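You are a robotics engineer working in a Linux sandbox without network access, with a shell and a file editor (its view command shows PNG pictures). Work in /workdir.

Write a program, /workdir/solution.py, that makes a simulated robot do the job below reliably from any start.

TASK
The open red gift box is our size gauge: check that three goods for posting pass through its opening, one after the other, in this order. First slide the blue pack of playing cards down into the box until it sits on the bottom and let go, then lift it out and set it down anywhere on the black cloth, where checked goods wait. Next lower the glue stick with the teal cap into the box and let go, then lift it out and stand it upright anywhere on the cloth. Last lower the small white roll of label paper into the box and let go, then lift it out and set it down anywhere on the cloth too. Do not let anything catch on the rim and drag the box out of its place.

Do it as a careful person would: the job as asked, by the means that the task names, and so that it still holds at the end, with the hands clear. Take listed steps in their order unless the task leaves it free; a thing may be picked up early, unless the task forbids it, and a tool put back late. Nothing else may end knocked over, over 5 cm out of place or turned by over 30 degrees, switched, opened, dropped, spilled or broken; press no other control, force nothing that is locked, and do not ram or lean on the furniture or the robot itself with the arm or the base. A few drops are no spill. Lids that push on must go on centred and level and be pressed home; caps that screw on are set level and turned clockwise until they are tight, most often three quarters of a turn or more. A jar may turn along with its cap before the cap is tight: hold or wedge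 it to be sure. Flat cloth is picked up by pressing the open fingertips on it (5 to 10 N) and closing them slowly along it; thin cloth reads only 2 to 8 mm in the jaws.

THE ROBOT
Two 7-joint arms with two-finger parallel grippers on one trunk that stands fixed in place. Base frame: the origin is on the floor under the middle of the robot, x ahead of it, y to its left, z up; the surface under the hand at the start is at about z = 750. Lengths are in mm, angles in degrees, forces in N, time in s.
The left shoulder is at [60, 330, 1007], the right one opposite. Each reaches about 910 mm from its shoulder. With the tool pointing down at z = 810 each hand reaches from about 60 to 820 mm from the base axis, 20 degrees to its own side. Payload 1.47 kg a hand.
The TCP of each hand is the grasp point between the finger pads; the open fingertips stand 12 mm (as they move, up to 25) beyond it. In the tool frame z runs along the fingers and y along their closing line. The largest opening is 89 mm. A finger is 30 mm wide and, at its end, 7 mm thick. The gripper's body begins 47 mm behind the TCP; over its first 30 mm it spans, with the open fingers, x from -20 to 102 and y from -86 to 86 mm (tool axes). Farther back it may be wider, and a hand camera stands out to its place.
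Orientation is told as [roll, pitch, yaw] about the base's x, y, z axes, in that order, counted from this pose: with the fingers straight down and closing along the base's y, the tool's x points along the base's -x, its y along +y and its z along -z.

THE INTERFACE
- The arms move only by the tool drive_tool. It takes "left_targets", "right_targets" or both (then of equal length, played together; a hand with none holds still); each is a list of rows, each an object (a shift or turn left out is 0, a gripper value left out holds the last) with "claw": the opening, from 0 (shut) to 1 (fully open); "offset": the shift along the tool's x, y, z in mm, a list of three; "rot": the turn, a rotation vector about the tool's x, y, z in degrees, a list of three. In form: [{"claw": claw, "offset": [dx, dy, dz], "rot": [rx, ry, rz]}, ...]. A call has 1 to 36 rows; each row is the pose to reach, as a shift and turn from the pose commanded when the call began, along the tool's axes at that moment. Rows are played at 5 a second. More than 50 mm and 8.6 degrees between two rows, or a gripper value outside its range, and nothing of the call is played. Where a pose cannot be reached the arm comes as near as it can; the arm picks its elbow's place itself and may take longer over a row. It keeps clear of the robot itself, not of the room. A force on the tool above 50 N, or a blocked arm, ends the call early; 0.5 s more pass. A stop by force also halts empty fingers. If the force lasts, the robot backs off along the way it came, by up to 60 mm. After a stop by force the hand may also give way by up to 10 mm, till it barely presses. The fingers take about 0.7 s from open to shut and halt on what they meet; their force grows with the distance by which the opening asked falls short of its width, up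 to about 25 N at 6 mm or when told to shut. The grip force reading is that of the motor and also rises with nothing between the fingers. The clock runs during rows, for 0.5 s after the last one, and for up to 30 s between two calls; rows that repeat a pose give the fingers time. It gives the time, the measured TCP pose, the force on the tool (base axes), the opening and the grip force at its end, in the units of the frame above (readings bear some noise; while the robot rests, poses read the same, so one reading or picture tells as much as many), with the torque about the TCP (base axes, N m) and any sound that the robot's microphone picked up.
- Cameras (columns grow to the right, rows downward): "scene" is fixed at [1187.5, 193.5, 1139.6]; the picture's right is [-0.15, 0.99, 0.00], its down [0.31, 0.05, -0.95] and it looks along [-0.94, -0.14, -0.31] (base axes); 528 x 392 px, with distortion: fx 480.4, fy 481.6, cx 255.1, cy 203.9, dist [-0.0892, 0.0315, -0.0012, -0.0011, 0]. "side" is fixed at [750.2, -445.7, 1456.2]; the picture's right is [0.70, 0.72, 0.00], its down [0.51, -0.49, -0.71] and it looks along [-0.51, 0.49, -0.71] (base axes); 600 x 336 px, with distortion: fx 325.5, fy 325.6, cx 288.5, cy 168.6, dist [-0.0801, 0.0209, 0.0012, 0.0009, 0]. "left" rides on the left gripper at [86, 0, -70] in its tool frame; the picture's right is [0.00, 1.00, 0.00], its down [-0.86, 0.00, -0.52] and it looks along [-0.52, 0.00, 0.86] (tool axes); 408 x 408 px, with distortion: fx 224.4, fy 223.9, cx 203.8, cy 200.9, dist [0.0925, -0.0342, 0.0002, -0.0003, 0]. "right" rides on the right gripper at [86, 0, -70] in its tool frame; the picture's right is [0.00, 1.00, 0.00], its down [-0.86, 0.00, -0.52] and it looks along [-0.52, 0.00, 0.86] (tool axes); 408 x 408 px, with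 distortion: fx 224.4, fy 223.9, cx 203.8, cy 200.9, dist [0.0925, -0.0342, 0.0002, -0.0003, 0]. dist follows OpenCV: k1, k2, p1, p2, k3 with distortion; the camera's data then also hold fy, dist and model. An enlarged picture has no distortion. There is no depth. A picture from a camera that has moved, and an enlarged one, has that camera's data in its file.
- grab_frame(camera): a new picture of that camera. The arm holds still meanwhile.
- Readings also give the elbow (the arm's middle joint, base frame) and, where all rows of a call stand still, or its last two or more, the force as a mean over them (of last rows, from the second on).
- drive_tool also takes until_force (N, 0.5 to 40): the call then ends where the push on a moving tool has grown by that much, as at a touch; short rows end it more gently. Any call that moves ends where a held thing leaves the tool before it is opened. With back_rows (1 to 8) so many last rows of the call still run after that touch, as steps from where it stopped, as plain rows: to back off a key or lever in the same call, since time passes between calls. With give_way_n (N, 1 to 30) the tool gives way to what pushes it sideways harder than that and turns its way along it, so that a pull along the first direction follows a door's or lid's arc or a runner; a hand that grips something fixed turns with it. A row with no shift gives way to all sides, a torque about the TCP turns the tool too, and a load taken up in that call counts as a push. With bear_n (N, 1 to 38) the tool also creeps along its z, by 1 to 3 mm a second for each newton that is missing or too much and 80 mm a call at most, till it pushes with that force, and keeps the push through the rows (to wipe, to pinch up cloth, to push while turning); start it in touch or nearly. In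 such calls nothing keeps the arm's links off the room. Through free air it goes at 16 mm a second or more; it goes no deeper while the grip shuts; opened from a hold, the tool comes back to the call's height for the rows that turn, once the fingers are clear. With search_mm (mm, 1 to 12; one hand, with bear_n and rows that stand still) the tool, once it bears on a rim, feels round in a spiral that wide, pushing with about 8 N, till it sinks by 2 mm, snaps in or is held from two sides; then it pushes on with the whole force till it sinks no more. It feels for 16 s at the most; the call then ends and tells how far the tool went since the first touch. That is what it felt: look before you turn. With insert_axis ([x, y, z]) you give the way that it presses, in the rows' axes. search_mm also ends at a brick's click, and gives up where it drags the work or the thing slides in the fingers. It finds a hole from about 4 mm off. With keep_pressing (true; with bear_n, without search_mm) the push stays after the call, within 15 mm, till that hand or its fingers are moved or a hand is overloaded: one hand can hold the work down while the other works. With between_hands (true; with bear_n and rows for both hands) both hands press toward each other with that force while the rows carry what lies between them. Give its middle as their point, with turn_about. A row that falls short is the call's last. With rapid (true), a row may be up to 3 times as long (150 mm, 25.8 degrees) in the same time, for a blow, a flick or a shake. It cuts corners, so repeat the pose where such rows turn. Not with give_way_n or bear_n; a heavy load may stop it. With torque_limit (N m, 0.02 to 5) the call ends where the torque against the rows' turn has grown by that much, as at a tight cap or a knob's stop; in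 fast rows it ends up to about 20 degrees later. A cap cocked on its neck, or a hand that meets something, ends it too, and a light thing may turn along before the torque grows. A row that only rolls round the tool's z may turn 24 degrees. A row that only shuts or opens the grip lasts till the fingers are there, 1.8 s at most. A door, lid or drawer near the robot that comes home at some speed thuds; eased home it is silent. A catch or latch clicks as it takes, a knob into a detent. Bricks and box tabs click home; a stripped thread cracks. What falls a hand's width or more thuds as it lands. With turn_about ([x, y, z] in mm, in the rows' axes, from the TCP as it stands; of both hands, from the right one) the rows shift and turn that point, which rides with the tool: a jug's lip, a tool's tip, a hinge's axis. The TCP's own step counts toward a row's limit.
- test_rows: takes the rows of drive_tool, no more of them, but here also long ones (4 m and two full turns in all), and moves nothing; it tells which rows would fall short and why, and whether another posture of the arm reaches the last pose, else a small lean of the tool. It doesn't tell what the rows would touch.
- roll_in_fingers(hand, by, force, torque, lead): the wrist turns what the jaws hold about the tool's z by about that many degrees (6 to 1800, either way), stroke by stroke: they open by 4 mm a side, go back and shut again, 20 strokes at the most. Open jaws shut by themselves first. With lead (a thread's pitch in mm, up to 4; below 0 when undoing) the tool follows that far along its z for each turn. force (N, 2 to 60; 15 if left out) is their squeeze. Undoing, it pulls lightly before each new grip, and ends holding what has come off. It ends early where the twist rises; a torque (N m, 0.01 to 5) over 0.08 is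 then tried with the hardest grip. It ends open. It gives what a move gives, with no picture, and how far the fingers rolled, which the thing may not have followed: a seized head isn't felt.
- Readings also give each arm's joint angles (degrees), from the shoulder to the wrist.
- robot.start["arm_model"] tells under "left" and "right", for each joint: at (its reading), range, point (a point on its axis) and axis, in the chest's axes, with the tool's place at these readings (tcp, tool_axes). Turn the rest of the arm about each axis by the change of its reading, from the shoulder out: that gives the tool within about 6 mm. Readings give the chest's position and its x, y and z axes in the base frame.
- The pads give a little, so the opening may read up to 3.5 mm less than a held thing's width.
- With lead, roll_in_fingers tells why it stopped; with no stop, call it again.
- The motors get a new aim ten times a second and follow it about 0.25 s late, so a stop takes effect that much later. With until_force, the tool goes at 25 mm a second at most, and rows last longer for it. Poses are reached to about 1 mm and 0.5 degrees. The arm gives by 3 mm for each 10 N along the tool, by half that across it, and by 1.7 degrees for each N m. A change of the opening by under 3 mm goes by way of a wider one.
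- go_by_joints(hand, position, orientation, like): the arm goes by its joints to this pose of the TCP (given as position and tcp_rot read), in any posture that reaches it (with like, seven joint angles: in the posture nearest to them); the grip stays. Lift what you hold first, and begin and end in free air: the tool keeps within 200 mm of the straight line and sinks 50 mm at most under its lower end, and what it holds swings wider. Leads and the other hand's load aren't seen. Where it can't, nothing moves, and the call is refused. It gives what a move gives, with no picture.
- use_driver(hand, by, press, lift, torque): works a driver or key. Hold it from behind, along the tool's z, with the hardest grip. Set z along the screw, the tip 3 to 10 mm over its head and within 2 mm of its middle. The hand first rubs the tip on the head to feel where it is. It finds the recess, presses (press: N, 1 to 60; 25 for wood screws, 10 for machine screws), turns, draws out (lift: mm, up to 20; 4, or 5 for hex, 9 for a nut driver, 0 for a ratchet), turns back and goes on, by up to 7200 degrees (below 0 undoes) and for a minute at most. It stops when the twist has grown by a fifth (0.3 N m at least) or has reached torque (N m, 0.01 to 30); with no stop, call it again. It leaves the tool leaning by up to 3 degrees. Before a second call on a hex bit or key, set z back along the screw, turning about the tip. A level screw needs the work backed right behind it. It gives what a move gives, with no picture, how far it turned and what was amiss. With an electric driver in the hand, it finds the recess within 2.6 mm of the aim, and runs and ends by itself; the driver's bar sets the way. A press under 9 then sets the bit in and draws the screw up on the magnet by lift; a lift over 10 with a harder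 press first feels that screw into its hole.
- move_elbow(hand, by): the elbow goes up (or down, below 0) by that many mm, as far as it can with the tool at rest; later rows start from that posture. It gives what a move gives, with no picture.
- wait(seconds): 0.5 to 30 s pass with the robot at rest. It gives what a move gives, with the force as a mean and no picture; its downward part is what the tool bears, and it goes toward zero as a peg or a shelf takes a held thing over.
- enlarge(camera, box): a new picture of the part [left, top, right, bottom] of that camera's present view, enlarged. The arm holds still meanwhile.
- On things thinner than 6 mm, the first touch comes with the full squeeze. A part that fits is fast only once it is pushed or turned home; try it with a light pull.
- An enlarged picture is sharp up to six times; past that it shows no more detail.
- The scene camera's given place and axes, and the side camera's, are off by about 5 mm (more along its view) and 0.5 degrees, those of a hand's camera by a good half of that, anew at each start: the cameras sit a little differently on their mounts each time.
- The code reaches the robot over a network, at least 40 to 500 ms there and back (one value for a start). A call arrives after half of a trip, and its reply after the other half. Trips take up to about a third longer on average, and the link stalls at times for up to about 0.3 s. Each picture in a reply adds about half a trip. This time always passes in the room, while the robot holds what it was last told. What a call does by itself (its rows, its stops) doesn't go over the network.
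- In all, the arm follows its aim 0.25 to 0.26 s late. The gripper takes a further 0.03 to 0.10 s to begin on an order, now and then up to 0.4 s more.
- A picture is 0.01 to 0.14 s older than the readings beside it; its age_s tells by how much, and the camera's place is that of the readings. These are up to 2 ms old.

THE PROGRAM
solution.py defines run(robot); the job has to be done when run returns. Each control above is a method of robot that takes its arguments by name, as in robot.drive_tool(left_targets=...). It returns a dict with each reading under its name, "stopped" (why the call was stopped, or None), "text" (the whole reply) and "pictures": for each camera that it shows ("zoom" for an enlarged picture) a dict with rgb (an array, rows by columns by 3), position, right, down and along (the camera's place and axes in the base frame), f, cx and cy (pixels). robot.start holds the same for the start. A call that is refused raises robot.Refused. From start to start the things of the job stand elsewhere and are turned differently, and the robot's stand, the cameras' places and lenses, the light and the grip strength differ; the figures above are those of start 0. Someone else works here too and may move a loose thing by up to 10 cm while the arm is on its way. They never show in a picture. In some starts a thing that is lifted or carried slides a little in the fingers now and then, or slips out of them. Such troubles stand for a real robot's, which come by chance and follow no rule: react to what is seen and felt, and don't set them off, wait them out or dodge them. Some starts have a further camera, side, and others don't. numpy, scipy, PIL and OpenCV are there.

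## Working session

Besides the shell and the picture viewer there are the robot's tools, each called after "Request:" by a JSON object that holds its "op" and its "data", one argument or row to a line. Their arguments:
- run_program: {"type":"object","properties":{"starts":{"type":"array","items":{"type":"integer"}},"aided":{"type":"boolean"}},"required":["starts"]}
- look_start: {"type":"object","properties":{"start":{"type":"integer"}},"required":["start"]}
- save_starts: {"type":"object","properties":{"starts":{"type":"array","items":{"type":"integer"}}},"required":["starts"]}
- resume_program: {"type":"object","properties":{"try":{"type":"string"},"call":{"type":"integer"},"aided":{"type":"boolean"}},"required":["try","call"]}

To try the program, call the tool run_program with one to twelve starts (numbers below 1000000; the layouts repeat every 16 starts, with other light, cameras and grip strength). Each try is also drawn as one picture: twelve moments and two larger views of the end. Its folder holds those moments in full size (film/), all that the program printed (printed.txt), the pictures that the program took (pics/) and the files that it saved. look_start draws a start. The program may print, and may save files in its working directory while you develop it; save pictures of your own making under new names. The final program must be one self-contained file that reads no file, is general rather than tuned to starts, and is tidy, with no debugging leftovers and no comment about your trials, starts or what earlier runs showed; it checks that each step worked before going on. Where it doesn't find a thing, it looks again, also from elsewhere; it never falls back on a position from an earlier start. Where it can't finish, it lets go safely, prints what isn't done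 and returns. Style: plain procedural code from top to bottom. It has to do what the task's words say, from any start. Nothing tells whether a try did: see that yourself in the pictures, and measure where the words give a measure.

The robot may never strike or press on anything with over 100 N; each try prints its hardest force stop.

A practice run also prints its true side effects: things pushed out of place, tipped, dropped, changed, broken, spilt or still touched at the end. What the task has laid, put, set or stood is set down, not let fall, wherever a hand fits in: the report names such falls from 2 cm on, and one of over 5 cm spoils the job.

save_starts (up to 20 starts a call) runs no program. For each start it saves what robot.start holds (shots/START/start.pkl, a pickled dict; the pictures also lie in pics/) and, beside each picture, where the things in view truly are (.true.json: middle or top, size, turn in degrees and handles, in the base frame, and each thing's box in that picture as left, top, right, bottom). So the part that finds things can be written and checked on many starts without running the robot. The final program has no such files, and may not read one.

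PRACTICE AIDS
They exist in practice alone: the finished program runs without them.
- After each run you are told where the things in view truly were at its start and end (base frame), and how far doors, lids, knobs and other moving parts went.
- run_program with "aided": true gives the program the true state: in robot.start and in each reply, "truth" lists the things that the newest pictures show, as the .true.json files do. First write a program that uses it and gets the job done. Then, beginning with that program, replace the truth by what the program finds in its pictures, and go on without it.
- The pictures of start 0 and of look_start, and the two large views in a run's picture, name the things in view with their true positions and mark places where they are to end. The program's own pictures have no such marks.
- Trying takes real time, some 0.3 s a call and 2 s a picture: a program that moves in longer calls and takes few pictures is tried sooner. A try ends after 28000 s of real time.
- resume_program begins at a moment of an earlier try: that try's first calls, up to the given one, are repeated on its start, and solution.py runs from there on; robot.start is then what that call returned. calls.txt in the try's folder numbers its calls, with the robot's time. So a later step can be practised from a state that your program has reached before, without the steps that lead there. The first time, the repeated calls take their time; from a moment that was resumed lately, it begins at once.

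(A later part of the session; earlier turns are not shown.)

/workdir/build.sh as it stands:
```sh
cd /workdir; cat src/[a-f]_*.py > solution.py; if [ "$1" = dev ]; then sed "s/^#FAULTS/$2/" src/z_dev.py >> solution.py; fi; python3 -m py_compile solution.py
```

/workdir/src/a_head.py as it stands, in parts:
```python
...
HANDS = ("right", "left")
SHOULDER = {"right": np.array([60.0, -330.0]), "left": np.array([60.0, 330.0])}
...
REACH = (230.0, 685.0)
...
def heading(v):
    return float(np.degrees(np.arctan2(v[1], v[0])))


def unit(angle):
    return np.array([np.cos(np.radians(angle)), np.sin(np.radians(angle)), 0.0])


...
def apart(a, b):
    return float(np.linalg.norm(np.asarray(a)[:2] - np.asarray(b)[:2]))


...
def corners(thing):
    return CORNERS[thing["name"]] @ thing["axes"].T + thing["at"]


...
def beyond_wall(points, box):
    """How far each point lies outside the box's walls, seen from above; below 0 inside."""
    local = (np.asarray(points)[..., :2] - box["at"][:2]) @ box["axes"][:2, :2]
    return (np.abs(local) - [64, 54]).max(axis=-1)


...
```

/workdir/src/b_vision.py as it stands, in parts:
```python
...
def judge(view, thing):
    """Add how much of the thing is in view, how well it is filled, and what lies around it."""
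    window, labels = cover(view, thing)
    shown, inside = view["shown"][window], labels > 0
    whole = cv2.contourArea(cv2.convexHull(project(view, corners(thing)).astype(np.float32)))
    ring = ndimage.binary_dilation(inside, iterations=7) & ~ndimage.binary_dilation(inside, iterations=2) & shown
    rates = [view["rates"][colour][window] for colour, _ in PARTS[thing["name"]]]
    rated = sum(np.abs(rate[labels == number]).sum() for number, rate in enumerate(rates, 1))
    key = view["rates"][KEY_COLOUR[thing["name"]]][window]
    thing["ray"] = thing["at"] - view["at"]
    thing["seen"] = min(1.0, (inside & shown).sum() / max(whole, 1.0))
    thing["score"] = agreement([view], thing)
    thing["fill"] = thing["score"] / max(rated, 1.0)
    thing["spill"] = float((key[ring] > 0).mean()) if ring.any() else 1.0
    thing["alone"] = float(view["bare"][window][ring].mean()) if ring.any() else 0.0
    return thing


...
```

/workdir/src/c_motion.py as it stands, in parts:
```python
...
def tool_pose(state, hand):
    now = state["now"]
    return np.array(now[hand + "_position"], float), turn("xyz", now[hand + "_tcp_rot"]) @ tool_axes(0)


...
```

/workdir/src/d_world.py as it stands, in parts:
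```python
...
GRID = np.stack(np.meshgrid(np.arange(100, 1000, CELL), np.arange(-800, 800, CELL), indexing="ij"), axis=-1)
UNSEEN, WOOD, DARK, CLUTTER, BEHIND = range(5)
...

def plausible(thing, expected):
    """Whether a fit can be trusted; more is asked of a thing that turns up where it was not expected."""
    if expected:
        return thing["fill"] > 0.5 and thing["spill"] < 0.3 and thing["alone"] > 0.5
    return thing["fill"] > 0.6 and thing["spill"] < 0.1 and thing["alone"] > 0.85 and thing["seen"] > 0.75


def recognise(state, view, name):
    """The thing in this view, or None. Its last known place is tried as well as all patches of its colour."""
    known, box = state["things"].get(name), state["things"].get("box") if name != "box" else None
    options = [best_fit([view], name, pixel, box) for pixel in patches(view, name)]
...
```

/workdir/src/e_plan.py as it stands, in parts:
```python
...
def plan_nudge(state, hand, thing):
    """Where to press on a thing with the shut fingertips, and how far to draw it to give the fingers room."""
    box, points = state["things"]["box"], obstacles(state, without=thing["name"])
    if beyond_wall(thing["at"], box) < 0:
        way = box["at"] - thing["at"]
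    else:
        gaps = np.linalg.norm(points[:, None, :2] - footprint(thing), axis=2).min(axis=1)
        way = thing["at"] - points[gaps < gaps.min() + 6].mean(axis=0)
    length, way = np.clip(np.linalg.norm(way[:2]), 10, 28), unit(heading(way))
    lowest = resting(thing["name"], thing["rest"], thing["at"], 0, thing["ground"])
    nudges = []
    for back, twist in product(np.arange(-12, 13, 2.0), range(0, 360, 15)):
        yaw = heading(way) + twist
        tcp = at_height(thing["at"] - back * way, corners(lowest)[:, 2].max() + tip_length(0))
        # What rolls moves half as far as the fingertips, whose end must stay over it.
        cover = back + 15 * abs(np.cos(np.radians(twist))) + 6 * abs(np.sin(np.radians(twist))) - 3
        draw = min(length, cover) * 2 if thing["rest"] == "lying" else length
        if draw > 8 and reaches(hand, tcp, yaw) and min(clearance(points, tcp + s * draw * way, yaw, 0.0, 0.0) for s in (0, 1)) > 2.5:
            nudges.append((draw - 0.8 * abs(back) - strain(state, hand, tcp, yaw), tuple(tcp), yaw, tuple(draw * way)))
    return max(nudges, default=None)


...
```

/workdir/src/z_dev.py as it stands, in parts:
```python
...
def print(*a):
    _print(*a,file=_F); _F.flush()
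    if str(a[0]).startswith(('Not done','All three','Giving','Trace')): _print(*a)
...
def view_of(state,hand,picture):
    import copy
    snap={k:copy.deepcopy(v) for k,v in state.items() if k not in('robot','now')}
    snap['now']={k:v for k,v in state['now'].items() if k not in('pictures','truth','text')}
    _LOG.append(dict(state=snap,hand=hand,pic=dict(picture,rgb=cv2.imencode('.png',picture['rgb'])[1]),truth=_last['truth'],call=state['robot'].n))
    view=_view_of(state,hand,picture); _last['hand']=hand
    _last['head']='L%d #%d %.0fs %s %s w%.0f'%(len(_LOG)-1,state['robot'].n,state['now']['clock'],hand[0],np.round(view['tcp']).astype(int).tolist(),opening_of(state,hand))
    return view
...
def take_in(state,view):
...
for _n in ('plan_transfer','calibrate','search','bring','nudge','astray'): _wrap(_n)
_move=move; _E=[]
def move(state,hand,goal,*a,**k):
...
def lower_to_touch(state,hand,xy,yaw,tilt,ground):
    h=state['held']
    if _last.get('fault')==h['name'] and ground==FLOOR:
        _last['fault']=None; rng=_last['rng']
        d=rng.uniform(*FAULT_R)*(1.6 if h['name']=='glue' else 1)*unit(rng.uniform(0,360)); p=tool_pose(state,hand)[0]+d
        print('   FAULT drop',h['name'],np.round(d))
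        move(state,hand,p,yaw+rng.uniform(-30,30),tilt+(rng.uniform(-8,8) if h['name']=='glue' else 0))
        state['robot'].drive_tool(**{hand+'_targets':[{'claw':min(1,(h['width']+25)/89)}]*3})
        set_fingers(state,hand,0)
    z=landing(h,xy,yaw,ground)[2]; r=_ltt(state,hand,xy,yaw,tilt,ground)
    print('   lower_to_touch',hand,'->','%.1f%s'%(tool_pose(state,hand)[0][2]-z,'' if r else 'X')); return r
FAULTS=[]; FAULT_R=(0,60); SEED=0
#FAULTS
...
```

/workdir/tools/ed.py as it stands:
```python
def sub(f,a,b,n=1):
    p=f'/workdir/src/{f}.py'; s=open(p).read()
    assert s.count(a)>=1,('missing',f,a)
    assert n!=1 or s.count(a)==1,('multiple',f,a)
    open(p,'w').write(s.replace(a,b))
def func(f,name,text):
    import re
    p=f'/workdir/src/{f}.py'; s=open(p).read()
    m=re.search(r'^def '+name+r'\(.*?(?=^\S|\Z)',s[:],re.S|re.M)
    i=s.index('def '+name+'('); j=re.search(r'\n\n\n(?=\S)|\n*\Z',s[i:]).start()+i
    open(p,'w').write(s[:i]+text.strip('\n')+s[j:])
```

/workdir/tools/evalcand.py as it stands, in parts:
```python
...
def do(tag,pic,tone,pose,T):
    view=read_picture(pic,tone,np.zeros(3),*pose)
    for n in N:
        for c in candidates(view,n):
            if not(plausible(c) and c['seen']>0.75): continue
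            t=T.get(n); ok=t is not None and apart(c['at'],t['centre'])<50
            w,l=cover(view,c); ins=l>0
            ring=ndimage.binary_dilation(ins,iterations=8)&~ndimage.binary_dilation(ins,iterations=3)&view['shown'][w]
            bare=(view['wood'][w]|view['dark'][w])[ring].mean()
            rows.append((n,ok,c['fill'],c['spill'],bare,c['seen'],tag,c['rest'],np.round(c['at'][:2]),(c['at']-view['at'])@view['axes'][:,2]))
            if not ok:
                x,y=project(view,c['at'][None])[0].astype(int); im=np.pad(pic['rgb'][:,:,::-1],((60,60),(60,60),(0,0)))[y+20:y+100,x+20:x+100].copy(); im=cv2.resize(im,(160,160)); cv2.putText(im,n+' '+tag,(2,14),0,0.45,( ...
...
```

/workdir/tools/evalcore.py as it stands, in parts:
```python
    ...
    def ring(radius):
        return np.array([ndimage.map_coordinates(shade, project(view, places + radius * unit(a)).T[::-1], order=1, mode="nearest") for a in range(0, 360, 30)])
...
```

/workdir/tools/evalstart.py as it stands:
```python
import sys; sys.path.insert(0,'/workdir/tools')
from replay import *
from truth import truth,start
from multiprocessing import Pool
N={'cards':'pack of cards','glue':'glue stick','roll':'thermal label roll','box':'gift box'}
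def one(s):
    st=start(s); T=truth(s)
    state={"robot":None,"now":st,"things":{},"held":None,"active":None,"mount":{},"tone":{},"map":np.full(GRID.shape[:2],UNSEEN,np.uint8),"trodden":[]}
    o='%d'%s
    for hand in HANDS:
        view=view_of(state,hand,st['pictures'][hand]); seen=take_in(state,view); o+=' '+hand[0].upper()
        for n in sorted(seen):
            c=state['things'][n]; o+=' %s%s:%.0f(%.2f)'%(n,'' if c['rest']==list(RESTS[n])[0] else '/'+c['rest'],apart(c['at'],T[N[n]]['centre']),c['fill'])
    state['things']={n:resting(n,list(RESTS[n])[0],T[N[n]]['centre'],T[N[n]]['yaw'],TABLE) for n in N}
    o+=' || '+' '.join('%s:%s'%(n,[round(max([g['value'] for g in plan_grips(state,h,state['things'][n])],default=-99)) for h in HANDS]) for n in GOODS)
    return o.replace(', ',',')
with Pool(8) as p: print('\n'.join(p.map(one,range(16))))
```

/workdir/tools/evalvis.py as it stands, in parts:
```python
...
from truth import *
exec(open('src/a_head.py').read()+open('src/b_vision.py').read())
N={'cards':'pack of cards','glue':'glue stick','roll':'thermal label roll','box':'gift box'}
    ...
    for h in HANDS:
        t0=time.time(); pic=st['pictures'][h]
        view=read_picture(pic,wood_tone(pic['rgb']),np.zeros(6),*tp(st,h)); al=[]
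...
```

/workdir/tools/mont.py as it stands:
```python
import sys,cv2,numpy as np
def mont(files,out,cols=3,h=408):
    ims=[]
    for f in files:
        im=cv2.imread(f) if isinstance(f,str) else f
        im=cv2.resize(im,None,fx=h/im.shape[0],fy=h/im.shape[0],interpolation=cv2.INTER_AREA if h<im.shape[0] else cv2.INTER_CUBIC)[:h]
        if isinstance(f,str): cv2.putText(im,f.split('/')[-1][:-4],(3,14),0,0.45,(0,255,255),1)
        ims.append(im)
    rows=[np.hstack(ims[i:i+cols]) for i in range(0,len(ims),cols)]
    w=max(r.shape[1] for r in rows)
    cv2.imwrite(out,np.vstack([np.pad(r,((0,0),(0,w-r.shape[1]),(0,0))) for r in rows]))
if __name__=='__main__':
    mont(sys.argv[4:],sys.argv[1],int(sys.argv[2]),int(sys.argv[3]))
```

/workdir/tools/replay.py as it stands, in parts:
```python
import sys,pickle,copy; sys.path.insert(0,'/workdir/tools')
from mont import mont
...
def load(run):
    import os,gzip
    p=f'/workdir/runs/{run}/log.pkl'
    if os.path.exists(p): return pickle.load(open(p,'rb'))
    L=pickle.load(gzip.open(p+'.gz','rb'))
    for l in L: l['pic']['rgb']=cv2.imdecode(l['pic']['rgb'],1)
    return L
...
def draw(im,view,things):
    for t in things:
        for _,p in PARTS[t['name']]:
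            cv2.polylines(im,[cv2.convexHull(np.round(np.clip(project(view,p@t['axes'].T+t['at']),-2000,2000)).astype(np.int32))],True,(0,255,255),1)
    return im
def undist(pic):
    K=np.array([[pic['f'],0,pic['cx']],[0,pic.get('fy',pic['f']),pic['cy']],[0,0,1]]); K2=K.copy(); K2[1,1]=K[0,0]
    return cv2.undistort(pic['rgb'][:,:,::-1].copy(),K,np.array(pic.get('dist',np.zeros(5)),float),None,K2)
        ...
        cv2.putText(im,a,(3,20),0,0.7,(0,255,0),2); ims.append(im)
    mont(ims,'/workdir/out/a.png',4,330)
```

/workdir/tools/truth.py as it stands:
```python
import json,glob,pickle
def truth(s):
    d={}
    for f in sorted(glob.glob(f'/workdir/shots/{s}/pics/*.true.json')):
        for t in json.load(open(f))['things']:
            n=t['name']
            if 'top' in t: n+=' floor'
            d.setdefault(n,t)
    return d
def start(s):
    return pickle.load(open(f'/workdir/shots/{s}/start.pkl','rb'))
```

Request:
{"op": "save_starts", "data": {
  "starts": [120,121,122,123,124,125,126,127,128,129,130,131,132,133,134,135,136,137,138,139]
}}

```text
shots/120: start.pkl, pics/000_scene.true.json, pics/000_right.true.json, pics/000_left.true.json, pics/000_side.true.json
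shots/121: start.pkl, pics/000_scene.true.json, pics/000_right.true.json, pics/000_left.true.json, pics/000_side.true.json
shots/122: start.pkl, pics/000_scene.true.json, pics/000_right.true.json, pics/000_left.true.json, pics/000_side.true.json
shots/123: start.pkl, pics/000_scene.true.json, pics/000_right.true.json, pics/000_left.true.json, pics/000_side.true.json
shots/124: start.pkl, pics/000_scene.true.json, pics/000_right.true.json, pics/000_left.true.json, pics/000_side.true.json
shots/125: start.pkl, pics/000_scene.true.json, pics/000_right.true.json, pics/000_left.true.json, pics/000_side.true.json
shots/126: start.pkl, pics/000_scene.true.json, pics/000_right.true.json, pics/000_left.true.json, pics/000_side.true.json
shots/127: start.pkl, pics/000_scene.true.json, pics/000_right.true.json, pics/000_left.true.json, pics/000_side.true.json
shots/128: start.pkl, pics/000_scene.true.json, pics/000_right.true.json, pics/000_left.true.json, pics/000_side.true.json
shots/129: start.pkl, pics/000_scene.true.json, pics/000_right.true.json, pics/000_left.true.json, pics/000_side.true.json
shots/130: start.pkl, pics/000_scene.true.json, pics/000_right.true.json, pics/000_left.true.json, pics/000_side.true.json
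shots/131: start.pkl, pics/000_scene.true.json, pics/000_right.true.json, pics/000_left.true.json, pics/000_side.true.json
shots/132: start.pkl, pics/000_scene.true.json, pics/000_right.true.json, pics/000_left.true.json, pics/000_side.true.json
shots/133: start.pkl, pics/000_scene.true.json, pics/000_right.true.json, pics/000_left.true.json, pics/000_side.true.json
shots/134: start.pkl, pics/000_scene.true.json, pics/000_right.true.json, pics/000_left.true.json, pics/000_side.true.json
shots/135: start.pkl, pics/000_scene.true.json, pics/000_right.true.json, pics/000_left.true.json, pics/000_side.true.json
shots/136: start.pkl, pics/000_scene.true.json, pics/000_right.true.json, pics/000_left.true.json, pics/000_side.true.json
shots/137: start.pkl, pics/000_scene.true.json, pics/000_right.true.json, pics/000_left.true.json, pics/000_side.true.json
shots/138: start.pkl, pics/000_scene.true.json, pics/000_right.true.json, pics/000_left.true.json, pics/000_side.true.json
shots/139: start.pkl, pics/000_scene.true.json, pics/000_right.true.json, pics/000_left.true.json, pics/000_side.true.json
```

```bash
cd /workdir; python3 - <<'E'
import pickle,numpy as np
for i in range(100,140):
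    s=pickle.load(open(f'/workdir/shots/{i}/start.pkl','rb'))
    print(i,i%16,' '.join('%s %s %s |'%(np.round(s[x+'_position']).astype(int).tolist(),np.round(s[x+'_tcp_rot']).astype(int).tolist() if np.abs(s[x+'_tcp_rot']).max()>1 else '',np.round(s[x+'_joint angles']).astype(int).tolist()) for x in ('right','left')).replace(', ',','))
E
sed -i 's/with Pool(8) as p: print(.*/with Pool(2) as p: print("\\n".join(p.map(one,range(int(sys.argv[1]),int(sys.argv[2])))))/' tools/evalstart.py; python3 tools/evalstart.py 100 140 | sed 's/||.*//'
```

```text
100 4 [410,-216,1044]  [79,-35,-46,124,-25,82,-138] | [380,96,1060]  [50,-16,-12,118,-4,78,-141] |
101 5 [386,-69,1056]  [37,-12,2,115,0,77,-142] | [393,244,1048]  [81,-45,-47,127,-31,88,-134] |
102 6 [351,-174,1104]  [61,-32,-23,121,-12,89,-139] | [364,144,1106]  [61,-25,-22,116,-9,87,-139] |
103 7 [374,-273,1068]  [71,-46,-40,127,-28,91,-140] | [449,112,1028]  [33,-6,-4,114,0,72,-150] |
104 8 [421,-192,1018]  [81,-30,-49,125,-23,76,-139] | [367,136,1105]  [61,-24,-22,116,-9,87,-139] |
105 9 [479,-102,1044]  [24,0,4,105,0,76,-152] | [424,186,1077]  [73,-24,-41,116,-16,83,-144] |
106 10 [343,-188,1113]  [60,-34,-23,121,-12,91,-140] | [377,106,1082]  [39,-17,-3,116,-1,82,-144] |
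107 11 [440,-143,1036]  [83,-18,-50,117,-14,76,-142] | [396,239,1109]  [35,-26,-15,117,-6,88,-158] |
108 12 [436,-157,1049]  [86,-23,-51,116,-18,79,-140] | [433,165,1014]  [39,-14,-14,123,-4,70,-153] |
109 13 [424,-186,1009]  [81,-28,-50,126,-22,74,-139] | [366,138,1082]  [61,-25,-23,120,-10,83,-138] |
110 14 [425,-183,1021]  [82,-27,-50,124,-21,76,-139] | [476,241,1008]  [90,-29,-65,119,-27,76,-145] |
111 15 [460,-50,1004]  [29,2,6,108,0,70,-145] | [389,250,1098]  [77,-41,-41,119,-26,94,-139] |
112 0 [439,-147,1025]  [83,-19,-51,119,-15,74,-142] | [427,178,1028]  [39,-16,-15,123,-4,73,-154] |
113 1 [456,-79,1011]  [27,-2,5,111,0,70,-148] | [418,200,1034]  [84,-34,-50,124,-26,80,-136] |
114 2 [575,-316,1006]  [113,-42,-88,99,-42,85,-149] | [431,168,1045]  [40,-15,-14,119,-4,75,-153] |
115 3 [425,-184,1034]  [82,-28,-49,122,-21,78,-139] | [424,186,1069]  [39,-18,-14,118,-4,80,-154] |
116 4 [361,-152,1083]  [59,-27,-22,122,-10,84,-139] | [377,106,1080]  [51,-18,-14,116,-4,82,-141] |
117 5 [379,-99,1078]  [48,-17,-10,116,-3,81,-141] | [368,281,1075]  [80,-54,-42,126,-33,98,-134] |
118 6 [424,-187,1084]  [82,-28,-47,114,-20,86,-140] | [444,132,1051]  [56,-10,-27,113,-5,76,-149] |
119 7 [380,-265,1103]  [74,-44,-40,120,-26,96,-139] | [450,106,1032]  [28,-6,2,112,0,73,-150] |
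120 8 [359,-157,1088]  [58,-28,-21,121,-10,85,-140] | [368,135,1095]  [61,-24,-22,117,-9,85,-139] |
121 9 [364,-145,1086]  [59,-26,-22,120,-9,84,-139] | [447,287,1040]  [71,-31,-51,122,-24,80,-152] |
122 10 [409,-217,1064]  [78,-35,-45,121,-24,85,-139] | [437,152,1008]  [40,-12,-13,122,-3,69,-152] |
123 11 [447,-119,1014]  [37,-7,-8,117,-1,70,-151] | [365,141,1108]  [63,-25,-24,116,-10,88,-138] |
124 12 [428,-175,1053]  [84,-26,-50,118,-20,80,-139] | [408,218,1046]  [37,-23,-16,126,-6,77,-156] |
125 13 [415,-204,1093]  [80,-31,-45,115,-22,88,-140] | [376,108,1093]  [39,-18,-4,114,-1,83,-144] |
126 14 [417,-201,1048]  [81,-32,-48,122,-23,82,-138] | [345,184,1113]  [59,-33,-22,120,-12,91,-140] |
127 15 [383,-83,1100]  [44,-14,-6,110,-2,84,-141] | [375,271,1102]  [83,-51,-42,120,-32,100,-133] |
128 0 [425,-184,1057]  [83,-28,-48,118,-21,82,-139] | [400,232,1091]  [36,-25,-15,120,-6,84,-158] |
129 1 [441,-142,1044]  [83,-18,-50,115,-14,77,-142] | [483,228,1006]  [93,-27,-68,118,-26,74,-145] |
130 2 [389,-251,1048]  [74,-43,-43,128,-28,86,-139] | [359,157,1112]  [53,-26,-17,117,-7,88,-142] |
131 3 [405,-223,1103]  [79,-35,-43,115,-23,92,-140] | [357,160,1089]  [62,-29,-24,122,-11,86,-138] |
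132 4 [403,-228,1053]  [77,-37,-45,125,-26,84,-139] | [382,86,1063]  [42,-15,-4,116,-1,78,-142] |
133 5 [379,-99,1082]  [48,-17,-10,115,-3,82,-141] | [516,413,1007]  [-16,-3,6,113,0,69,169] |
134 6 [431,-169,1027]  [82,-24,-50,121,-19,76,-140] | [442,139,1049]  [46,-11,-18,114,-3,76,-150] |
135 7 [383,-260,1113]  [75,-42,-40,118,-25,96,-140] | [455,82,1019]  [28,-2,4,111,0,71,-148] |
136 8 [414,-207,1020]  [79,-33,-48,127,-25,78,-138] | [426,182,1021]  [39,-17,-15,125,-4,72,-154] |
137 9 [368,-135,1105]  [58,-23,-20,116,-8,86,-140] | [435,261,1070]  [66,-28,-43,118,-19,84,-152] |
138 10 [363,-147,1089]  [59,-26,-21,120,-9,85,-140] | [366,139,1089]  [61,-25,-23,119,-10,84,-139] |
139 11 [379,-97,1081]  [48,-16,-10,115,-3,81,-141] | [364,144,1109]  [63,-26,-24,116,-10,88,-138] |
100 R cards:2(0.87) L box:4(0.87) cards:1(0.90) roll:2(1.00) 
101 R box:6(0.82) glue:3(0.79) L box:1(0.89) roll:2(1.00) 
102 R box:8(0.84) cards:8(0.90) glue:8(0.73) L box:3(0.89) cards:4(0.90) roll:2(1.00) 
103 R cards:1(0.91) glue:3(0.83) L roll:4(1.00) 
104 R cards:3(0.90) glue:4(0.92) roll:151(0.82) L box:2(0.86) glue:4(0.91) roll:1(1.00) 
105 R cards:2(0.95) glue:4(0.91) L box:2(0.85) roll:3(0.98) 
106 R box:4(0.83) cards:6(0.86) glue:8(0.64) L box:6(0.86) roll:1(0.99) 
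107 R cards:1(1.00) L box:2(0.85) roll:1(1.00) 
108 R cards:4(0.99) L box:2(0.91) 
109 R cards:4(0.82) glue:2(0.85) L box:5(0.86) cards:8(0.84) roll:7(1.00) 
110 R box:13(0.68) cards:2(0.89) glue:4(0.93) roll:379(0.98) L box:2(0.86) 
111 R glue:4(0.70) L box:2(0.88) glue:5(0.94) roll:4(0.99) 
112 R cards:6(0.78) glue:4(0.77) L box:3(0.88) cards:4(0.86) roll:3(1.00) 
113 R cards:0(0.99) L cards:8(0.94) roll:8(1.00) 
114 R glue:2(0.92) L box:1(0.88) roll:3(0.99) 
115 R box:3(0.87) cards:6(0.91) glue:6(0.76) L box:4(0.85) roll:4(0.98) 
116 R box:6(0.90) cards:3(0.85) L box:3(0.86) cards:2(0.89) roll:2(1.00) 
117 R glue:2(0.80) L box:5(0.90) roll:5(1.00) 
118 R box:3(0.86) cards:3(0.92) glue:4(0.76) L box:2(0.89) cards:3(0.94) 
119 R cards:2(0.89) glue:4(0.82) L roll:7(1.00) 
120 R box:5(0.83) cards:5(0.82) roll:0(1.00) L box:7(0.85) glue:8(0.89) roll:6(0.99) 
121 R cards:3(0.88) L box:2(0.89) roll:1(1.00) 
122 R cards:5(0.96) glue:5(0.88) L box:2(0.90) 
123 R L box:4(0.86) cards:3(0.90) roll:2(0.98) 
124 R cards:2(0.98) glue:2(0.93) L box:3(0.88) 
125 R box:1(0.90) cards:1(0.92) glue:2(0.86) L box:0(0.88) cards:2(0.84) roll:4(1.00) 
126 R box:14(0.67) cards:2(0.89) glue:5(0.87) roll:383(0.97) L box:5(0.85) cards:5(0.85) 
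127 R box:4(0.86) cards:2(0.99) glue:5(0.87) L box:5(0.89) glue:3(0.93) roll:4(0.99) 
128 R cards:6(0.87) glue:7(0.73) L box:2(0.87) cards:1(0.81) roll:0(1.00) 
129 R cards:2(0.88) L 
130 R cards:3(0.88) glue:2(0.84) L box:2(0.87) cards:3(0.86) roll:3(0.99) 
131 R box:2(0.89) cards:1(0.98) glue:5(0.70) L box:5(0.84) roll:3(0.99) 
132 R cards:1(0.91) L box:5(0.87) cards:4(0.91) roll:3(1.00) 
133 R glue:7(0.76) L 
134 R box:1(0.86) cards:0(0.96) glue:1(0.86) L box:5(0.89) cards:6(0.96) 
135 R cards:2(0.85) glue:3(0.82) L roll:3(1.00) 
136 R cards:5(0.95) glue:5(0.94) L box:0(0.87) roll:1(1.00) 
137 R cards:2(0.87) glue:2(0.87) L box:5(0.87) roll:6(0.99) 
138 R box:7(0.82) cards:8(0.88) glue:8(0.72) L box:2(0.87) roll:4(0.99) 
139 R box:5(0.84) cards:2(0.96) L box:4(0.86) cards:2(0.92) roll:4(0.99) 
```

```bash
cd /workdir; cat > tools/showstart.py <<'E'
import sys; sys.path.insert(0,'/workdir/tools')
from replay import *
from truth import truth,start
ims=[]
for a in sys.argv[1:]:
    s,hand=int(a[:-1]),{'r':'right','l':'left'}[a[-1]]; st=start(s)
    state={"robot":None,"now":st,"things":{},"held":None,"active":None,"mount":{},"tone":{},"map":np.full(GRID.shape[:2],UNSEEN,np.uint8),"trodden":[]}
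    view=view_of(state,hand,st['pictures'][hand]); seen=take_in(state,view); th=[state['things'][n] for n in seen]
    print(a,{n:[t['rest'],np.round(t['at']).tolist()]+[round(float(t[k]),2) for k in('seen','fill','spill','alone')] for n,t in state['things'].items() if n=='roll'})
    im=draw(undist(st['pictures'][hand]),view,th); cv2.putText(im,a,(3,20),0,0.7,(0,255,0),2); ims+= [im]
mont(ims,'/workdir/out/a.png',4,408)
E
python3 tools/showstart.py 104r 110r 126r
```

```text
104r {'roll': ['lying', [524.0, 115.0, 766.0], 0.91, 0.82, 0.07, 0.88]}
110r {'roll': ['lying', [549.0, 140.0, 766.0], 0.76, 0.98, 0.0, 1.0]}
126r {'roll': ['lying', [546.0, 135.0, 766.0], 0.91, 0.97, 0.0, 1.0]}
```

View /workdir/out/a.png

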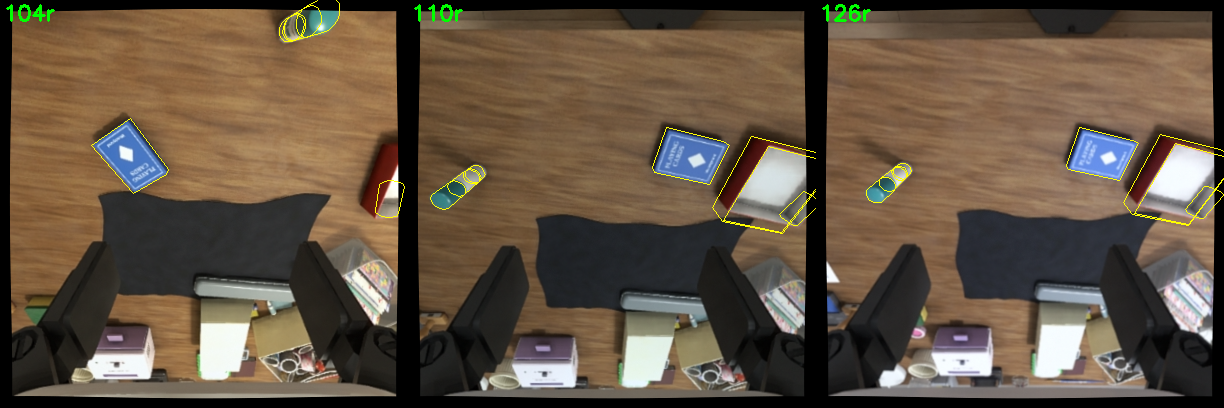

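```bash
cd /workdir; python3 - <<'E'
import sys; sys.path.insert(0,'tools')
from ed import *
sub('b_vision','''    thing["alone"] = float(view["bare"][window][ring].mean()) if ring.any() else 0.0
''','''    thing["alone"] = float(view["bare"][window][ring].mean()) if ring.any() else 0.0
    thing["on_table"] = float((view["wood"] | view["dark"])[window][ring].mean()) if ring.any() else 0.0
''')
func('d_world','plausible','''
def plausible(thing, expected):
    """Whether a fit can be trusted; more is asked of a thing that turns up where it was not expected."""
    if expected:
        return thing["fill"] > 0.5 and thing["spill"] < 0.3 and thing["alone"] > 0.5
    if thing["name"] == "roll" and (thing["seen"] < 0.95 or thing["on_table"] < 0.6):
        return False
    in_range = min(apart(thing["at"], SHOULDER[hand]) for hand in HANDS) < REACH[1] + 40
    return in_range and thing["fill"] > 0.6 and thing["spill"] < 0.1 and thing["alone"] > 0.85 and thing["seen"] > 0.75
''')
sub('e_plan','''    if beyond_wall(thing["at"], box) < 0:
        way = box["at"] - thing["at"]
    else:''','''    if any(thing["lean"]):
        offsets = corners(thing) - corners(thing).mean(axis=0)
        way = -28 * unit(heading(offsets[:, 2] @ offsets))
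    elif beyond_wall(thing["at"], box) < 0:
        way = box["at"] - thing["at"]
    else:''')
sub('z_dev',"""        print('   FAULT drop'""","""        if FAULT_AT: a=FAULT_AT.pop(0); d=a[0]*unit(yaw)+a[1]*unit(yaw+90); p=tool_pose(state,hand)[0]+d
        print('   FAULT drop'""")
sub('z_dev',"yaw+rng.uniform(-30,30),tilt+","yaw+rng.uniform(-FAULT_YAW,FAULT_YAW),tilt+")
sub('z_dev',"FAULTS=[]; ","FAULTS=[]; FAULT_AT=[]; FAULT_YAW=30; ")
sub('z_dev',"_move=move; _E=[]","""_drive=drive
def drive(state,hand,rows,**k):
    p=tool_pose(state,hand)[0]; r=_drive(state,hand,rows,**k)
    if 'bear_n' in k: print('   bear',np.round(p),'->',np.round(tool_pose(state,hand)[0]),state['now'][hand+'_wrist_force'],r)
    return r
_move=move; _E=[]""")
E
python3 tools/evalstart.py 100 140 | sed 's/||.*//' | grep -oE "roll[^ ]*" | sort | uniq -c | sort -k2 -t: -n | awk '{printf "%s ",$2} END {print ""}'
sh build.sh dev "FAULTS=['cards']*5; FAULT_AT=[(16,26),(-22,-24),(30,22),(-14,27),(8,44)]; FAULT_YAW=4; SEED=3"
```

```text
roll:0(1.00) roll:1(0.99) roll:1(1.00) roll:2(0.98) roll:2(1.00) roll:3(0.92) roll:3(0.98) roll:3(1.00) roll:3(0.99) roll:4(0.98) roll:4(1.00) roll:4(0.99) roll:5(1.00) roll:6(0.99) roll:6(1.00) roll:7(1.00) 
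```

Request:
{"op": "run_program", "data": {
  "starts": [21,133,11],
  "aided": true
}}

```text
start 21: the program ran to its end; ended at 1845 s after 737 calls; force stops 0; side effects: pack of cards was let fall 4 cm into its place; picture: runs/021_start21/film.png
truly, at the start (base frame, mm): pack of cards middle [246.0, 16.0, 759.0], turned -77.0 degrees; gift box top [387.0, 194.0, 754.0], turned 168.0 degrees; work cloth middle [617.0, -89.0, 751.0]; glue stick middle [322.0, -80.0, 798.0], turned -70.0 degrees; gift box middle [387.0, 194.0, 771.0], turned 168.0 degrees; thermal label roll middle [297.0, 313.0, 766.0], turned 48.0 degrees; checked sticker pack middle [656.0, 240.0, 777.0], turned -135.0 degrees; pen case lid middle [711.0, 4.0, 772.0], turned to -0.0 degrees (shut 0.0, open 115.0); pond sticker pack middle [661.0, 270.0, 769.0], turned -135.0 degrees; rosebud sticker pack middle [665.0, 253.0, 777.0], turned -135.0 degrees; lilac sticker pack middle [661.0, 268.0, 769.0], turned -135.0 degrees; tulip sticker pack middle [666.0, 258.0, 776.0], turned -135.0 degrees; night sticker pack middle [664.0, 265.0, 771.0], turned -135.0 degrees; posy sticker pack middle [668.0, 246.0, 778.0], turned -135.0 degrees; star sticker book middle [665.0, 239.0, 775.0], turned -135.0 degrees; pen case middle [711.0, 4.0, 757.0], turned -90.0 degrees
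truly, at the end (base frame, mm): pack of cards middle [368.0, 208.0, 782.0], turned -13.0 degrees; gift box top [390.0, 196.0, 754.0], turned 167.0 degrees; work cloth middle [617.0, -89.0, 751.0]; glue stick middle [322.0, -80.0, 798.0], turned -70.0 degrees; gift box middle [390.0, 196.0, 771.0], turned 167.0 degrees; thermal label roll middle [297.0, 313.0, 766.0], turned 48.0 degrees; checked sticker pack middle [656.0, 240.0, 777.0], turned -135.0 degrees; star sticker book middle [665.0, 239.0, 775.0], turned -135.0 degrees; rosebud sticker pack middle [665.0, 253.0, 777.0], turned -135.0 degrees; posy sticker pack middle [668.0, 246.0, 778.0], turned -135.0 degrees; pebble sticker pack middle [677.0, 203.0, 783.0], turned -135.0 degrees; tulip sticker pack middle [666.0, 258.0, 776.0], turned -135.0 degrees; lilac sticker pack middle [661.0, 268.0, 769.0], turned -135.0 degrees; night sticker pack middle [664.0, 265.0, 771.0], turned -135.0 degrees; pond sticker pack middle [661.0, 270.0, 769.0], turned -135.0 degrees; toadstool sticker book middle [676.0, 227.0, 776.0], turned -135.0 degrees
truly, parts that move: pen case lid turns from 0 (shut) to 115 (open) degrees: -0 at the start, -0 to -0 on the way, -0 at the end
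Giving up on cards

start 133: the program ran to its end; ended at 1100 s after 529 calls; force stops 0; side effects: pack of cards was let fall 3 cm into its place; picture: runs/021_start133/film.png
truly, at the start (base frame, mm): pack of cards middle [246.0, 16.0, 759.0], turned -77.0 degrees; gift box top [387.0, 194.0, 754.0], turned 168.0 degrees; work cloth middle [617.0, -89.0, 751.0]; glue stick middle [322.0, -80.0, 798.0], turned -70.0 degrees; gift box middle [387.0, 194.0, 771.0], turned 168.0 degrees; thermal label roll middle [297.0, 313.0, 766.0], turned 48.0 degrees; pond sticker pack middle [661.0, 270.0, 769.0], turned -135.0 degrees; lilac sticker pack middle [661.0, 268.0, 769.0], turned -135.0 degrees; night sticker pack middle [664.0, 265.0, 771.0], turned -135.0 degrees; tulip sticker pack middle [666.0, 258.0, 776.0], turned -135.0 degrees; rosebud sticker pack middle [665.0, 253.0, 777.0], turned -135.0 degrees; moon sticker pack middle [689.0, 278.0, 775.0], turned -135.0 degrees; checked sticker pack middle [656.0, 240.0, 777.0], turned -135.0 degrees; sprig sticker pack middle [670.0, 253.0, 776.0], turned -135.0 degrees; posy sticker pack middle [668.0, 246.0, 778.0], turned -135.0 degrees; star sticker book middle [665.0, 239.0, 775.0], turned -135.0 degrees
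truly, at the end (base frame, mm): pack of cards middle [412.0, 178.0, 782.0], turned -12.0 degrees; gift box top [389.0, 192.0, 754.0], turned 168.0 degrees; work cloth middle [617.0, -89.0, 751.0]; glue stick middle [322.0, -80.0, 798.0], turned -70.0 degrees; gift box middle [389.0, 192.0, 771.0], turned 168.0 degrees; thermal label roll middle [297.0, 313.0, 766.0], turned 48.0 degrees; checked sticker pack middle [656.0, 240.0, 777.0], turned -135.0 degrees; star sticker book middle [665.0, 239.0, 775.0], turned -135.0 degrees; rosebud sticker pack middle [665.0, 253.0, 777.0], turned -135.0 degrees; posy sticker pack middle [668.0, 246.0, 778.0], turned -135.0 degrees; tulip sticker pack middle [666.0, 258.0, 776.0], turned -135.0 degrees; lilac sticker pack middle [661.0, 268.0, 769.0], turned -135.0 degrees; night sticker pack middle [664.0, 265.0, 771.0], turned -135.0 degrees; pond sticker pack middle [661.0, 270.0, 769.0], turned -135.0 degrees; pebble sticker pack middle [677.0, 203.0, 783.0], turned -135.0 degrees; sprig sticker pack middle [670.0, 253.0, 776.0], turned -135.0 degrees
truly, parts that move: pen case lid turns from 0 (shut) to 115 (open) degrees: -0 at the start, -0 to -0 on the way, -0 at the end
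Giving up on cards

start 11: the program ran to its end; ended at 885 s after 399 calls; force stops 0; side effects: pack of cards was let fall 4 cm into its place; picture: runs/021_start11/film.png
truly, at the start (base frame, mm): pack of cards middle [322.0, -67.0, 759.0], turned -159.0 degrees; gift box top [462.0, 162.0, 754.0], turned -85.0 degrees; work cloth middle [667.0, -139.0, 751.0]; glue stick middle [289.0, -391.0, 798.0], turned 40.0 degrees; gift box middle [462.0, 162.0, 771.0], turned -85.0 degrees; thermal label roll middle [488.0, 445.0, 766.0], turned 8.0 degrees; checked sticker pack middle [706.0, 190.0, 777.0], turned -135.0 degrees; rosebud sticker pack middle [715.0, 203.0, 777.0], turned -135.0 degrees; tulip sticker pack middle [716.0, 208.0, 776.0], turned -135.0 degrees; pond sticker pack middle [711.0, 220.0, 769.0], turned -135.0 degrees; lilac sticker pack middle [711.0, 218.0, 769.0], turned -135.0 degrees; night sticker pack middle [714.0, 215.0, 771.0], turned -135.0 degrees; posy sticker pack middle [718.0, 196.0, 778.0], turned -135.0 degrees; star sticker book middle [714.0, 189.0, 775.0], turned -135.0 degrees; sprig sticker pack middle [720.0, 203.0, 776.0], turned -135.0 degrees; bunny sticker pack middle [733.0, 184.0, 784.0], turned -135.0 degrees
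truly, at the end (base frame, mm): pack of cards middle [440.0, 136.0, 783.0], turned -87.0 degrees; gift box top [452.0, 163.0, 754.0], turned -87.0 degrees; work cloth middle [667.0, -139.0, 751.0]; glue stick middle [289.0, -391.0, 798.0], turned 40.0 degrees; gift box middle [452.0, 163.0, 771.0], turned -87.0 degrees; thermal label roll middle [488.0, 445.0, 766.0], turned 8.0 degrees; checked sticker pack middle [706.0, 190.0, 777.0], turned -135.0 degrees; star sticker book middle [714.0, 189.0, 775.0], turned -135.0 degrees; rosebud sticker pack middle [715.0, 203.0, 777.0], turned -135.0 degrees; posy sticker pack middle [718.0, 196.0, 778.0], turned -135.0 degrees; pebble sticker pack middle [727.0, 153.0, 783.0], turned -135.0 degrees; tulip sticker pack middle [716.0, 208.0, 776.0], turned -135.0 degrees; lilac sticker pack middle [711.0, 218.0, 769.0], turned -135.0 degrees; night sticker pack middle [714.0, 215.0, 771.0], turned -135.0 degrees; pond sticker pack middle [711.0, 220.0, 769.0], turned -135.0 degrees; sprig sticker pack middle [720.0, 203.0, 776.0], turned -135.0 degrees
truly, parts that move: pen case lid turns from 0 (shut) to 115 (open) degrees: -0 at the start, -0 to -0 on the way, -0 at the end; resin lamp switch slides from 0 (shut) to 12 (open) mm: 0 at the start, 0 to 0 on the way, 0 at the end; resin lamp drawer slides from 0 (shut) to 105 (open) mm: 0 at the start, 0 to 0 on the way, 0 at the end
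Giving up on cards
```

```bash
cd /workdir; for s in 21 133 11; do echo == $s; grep -nE "Setback|STOP|MOVED|Giving|Trace|nudge|FAULT|False|study|bear|go_by|move err" runs/019_start$s/dev.txt | grep -v "slipped out" | cut -c1-150 | head -50; done
```

```text
== 21
== 133
== 11grep: runs/019_start21/dev.txt: No such file or directory
grep: runs/019_start133/dev.txt: No such file or directory
grep: runs/019_start11/dev.txt: No such file or directory
```

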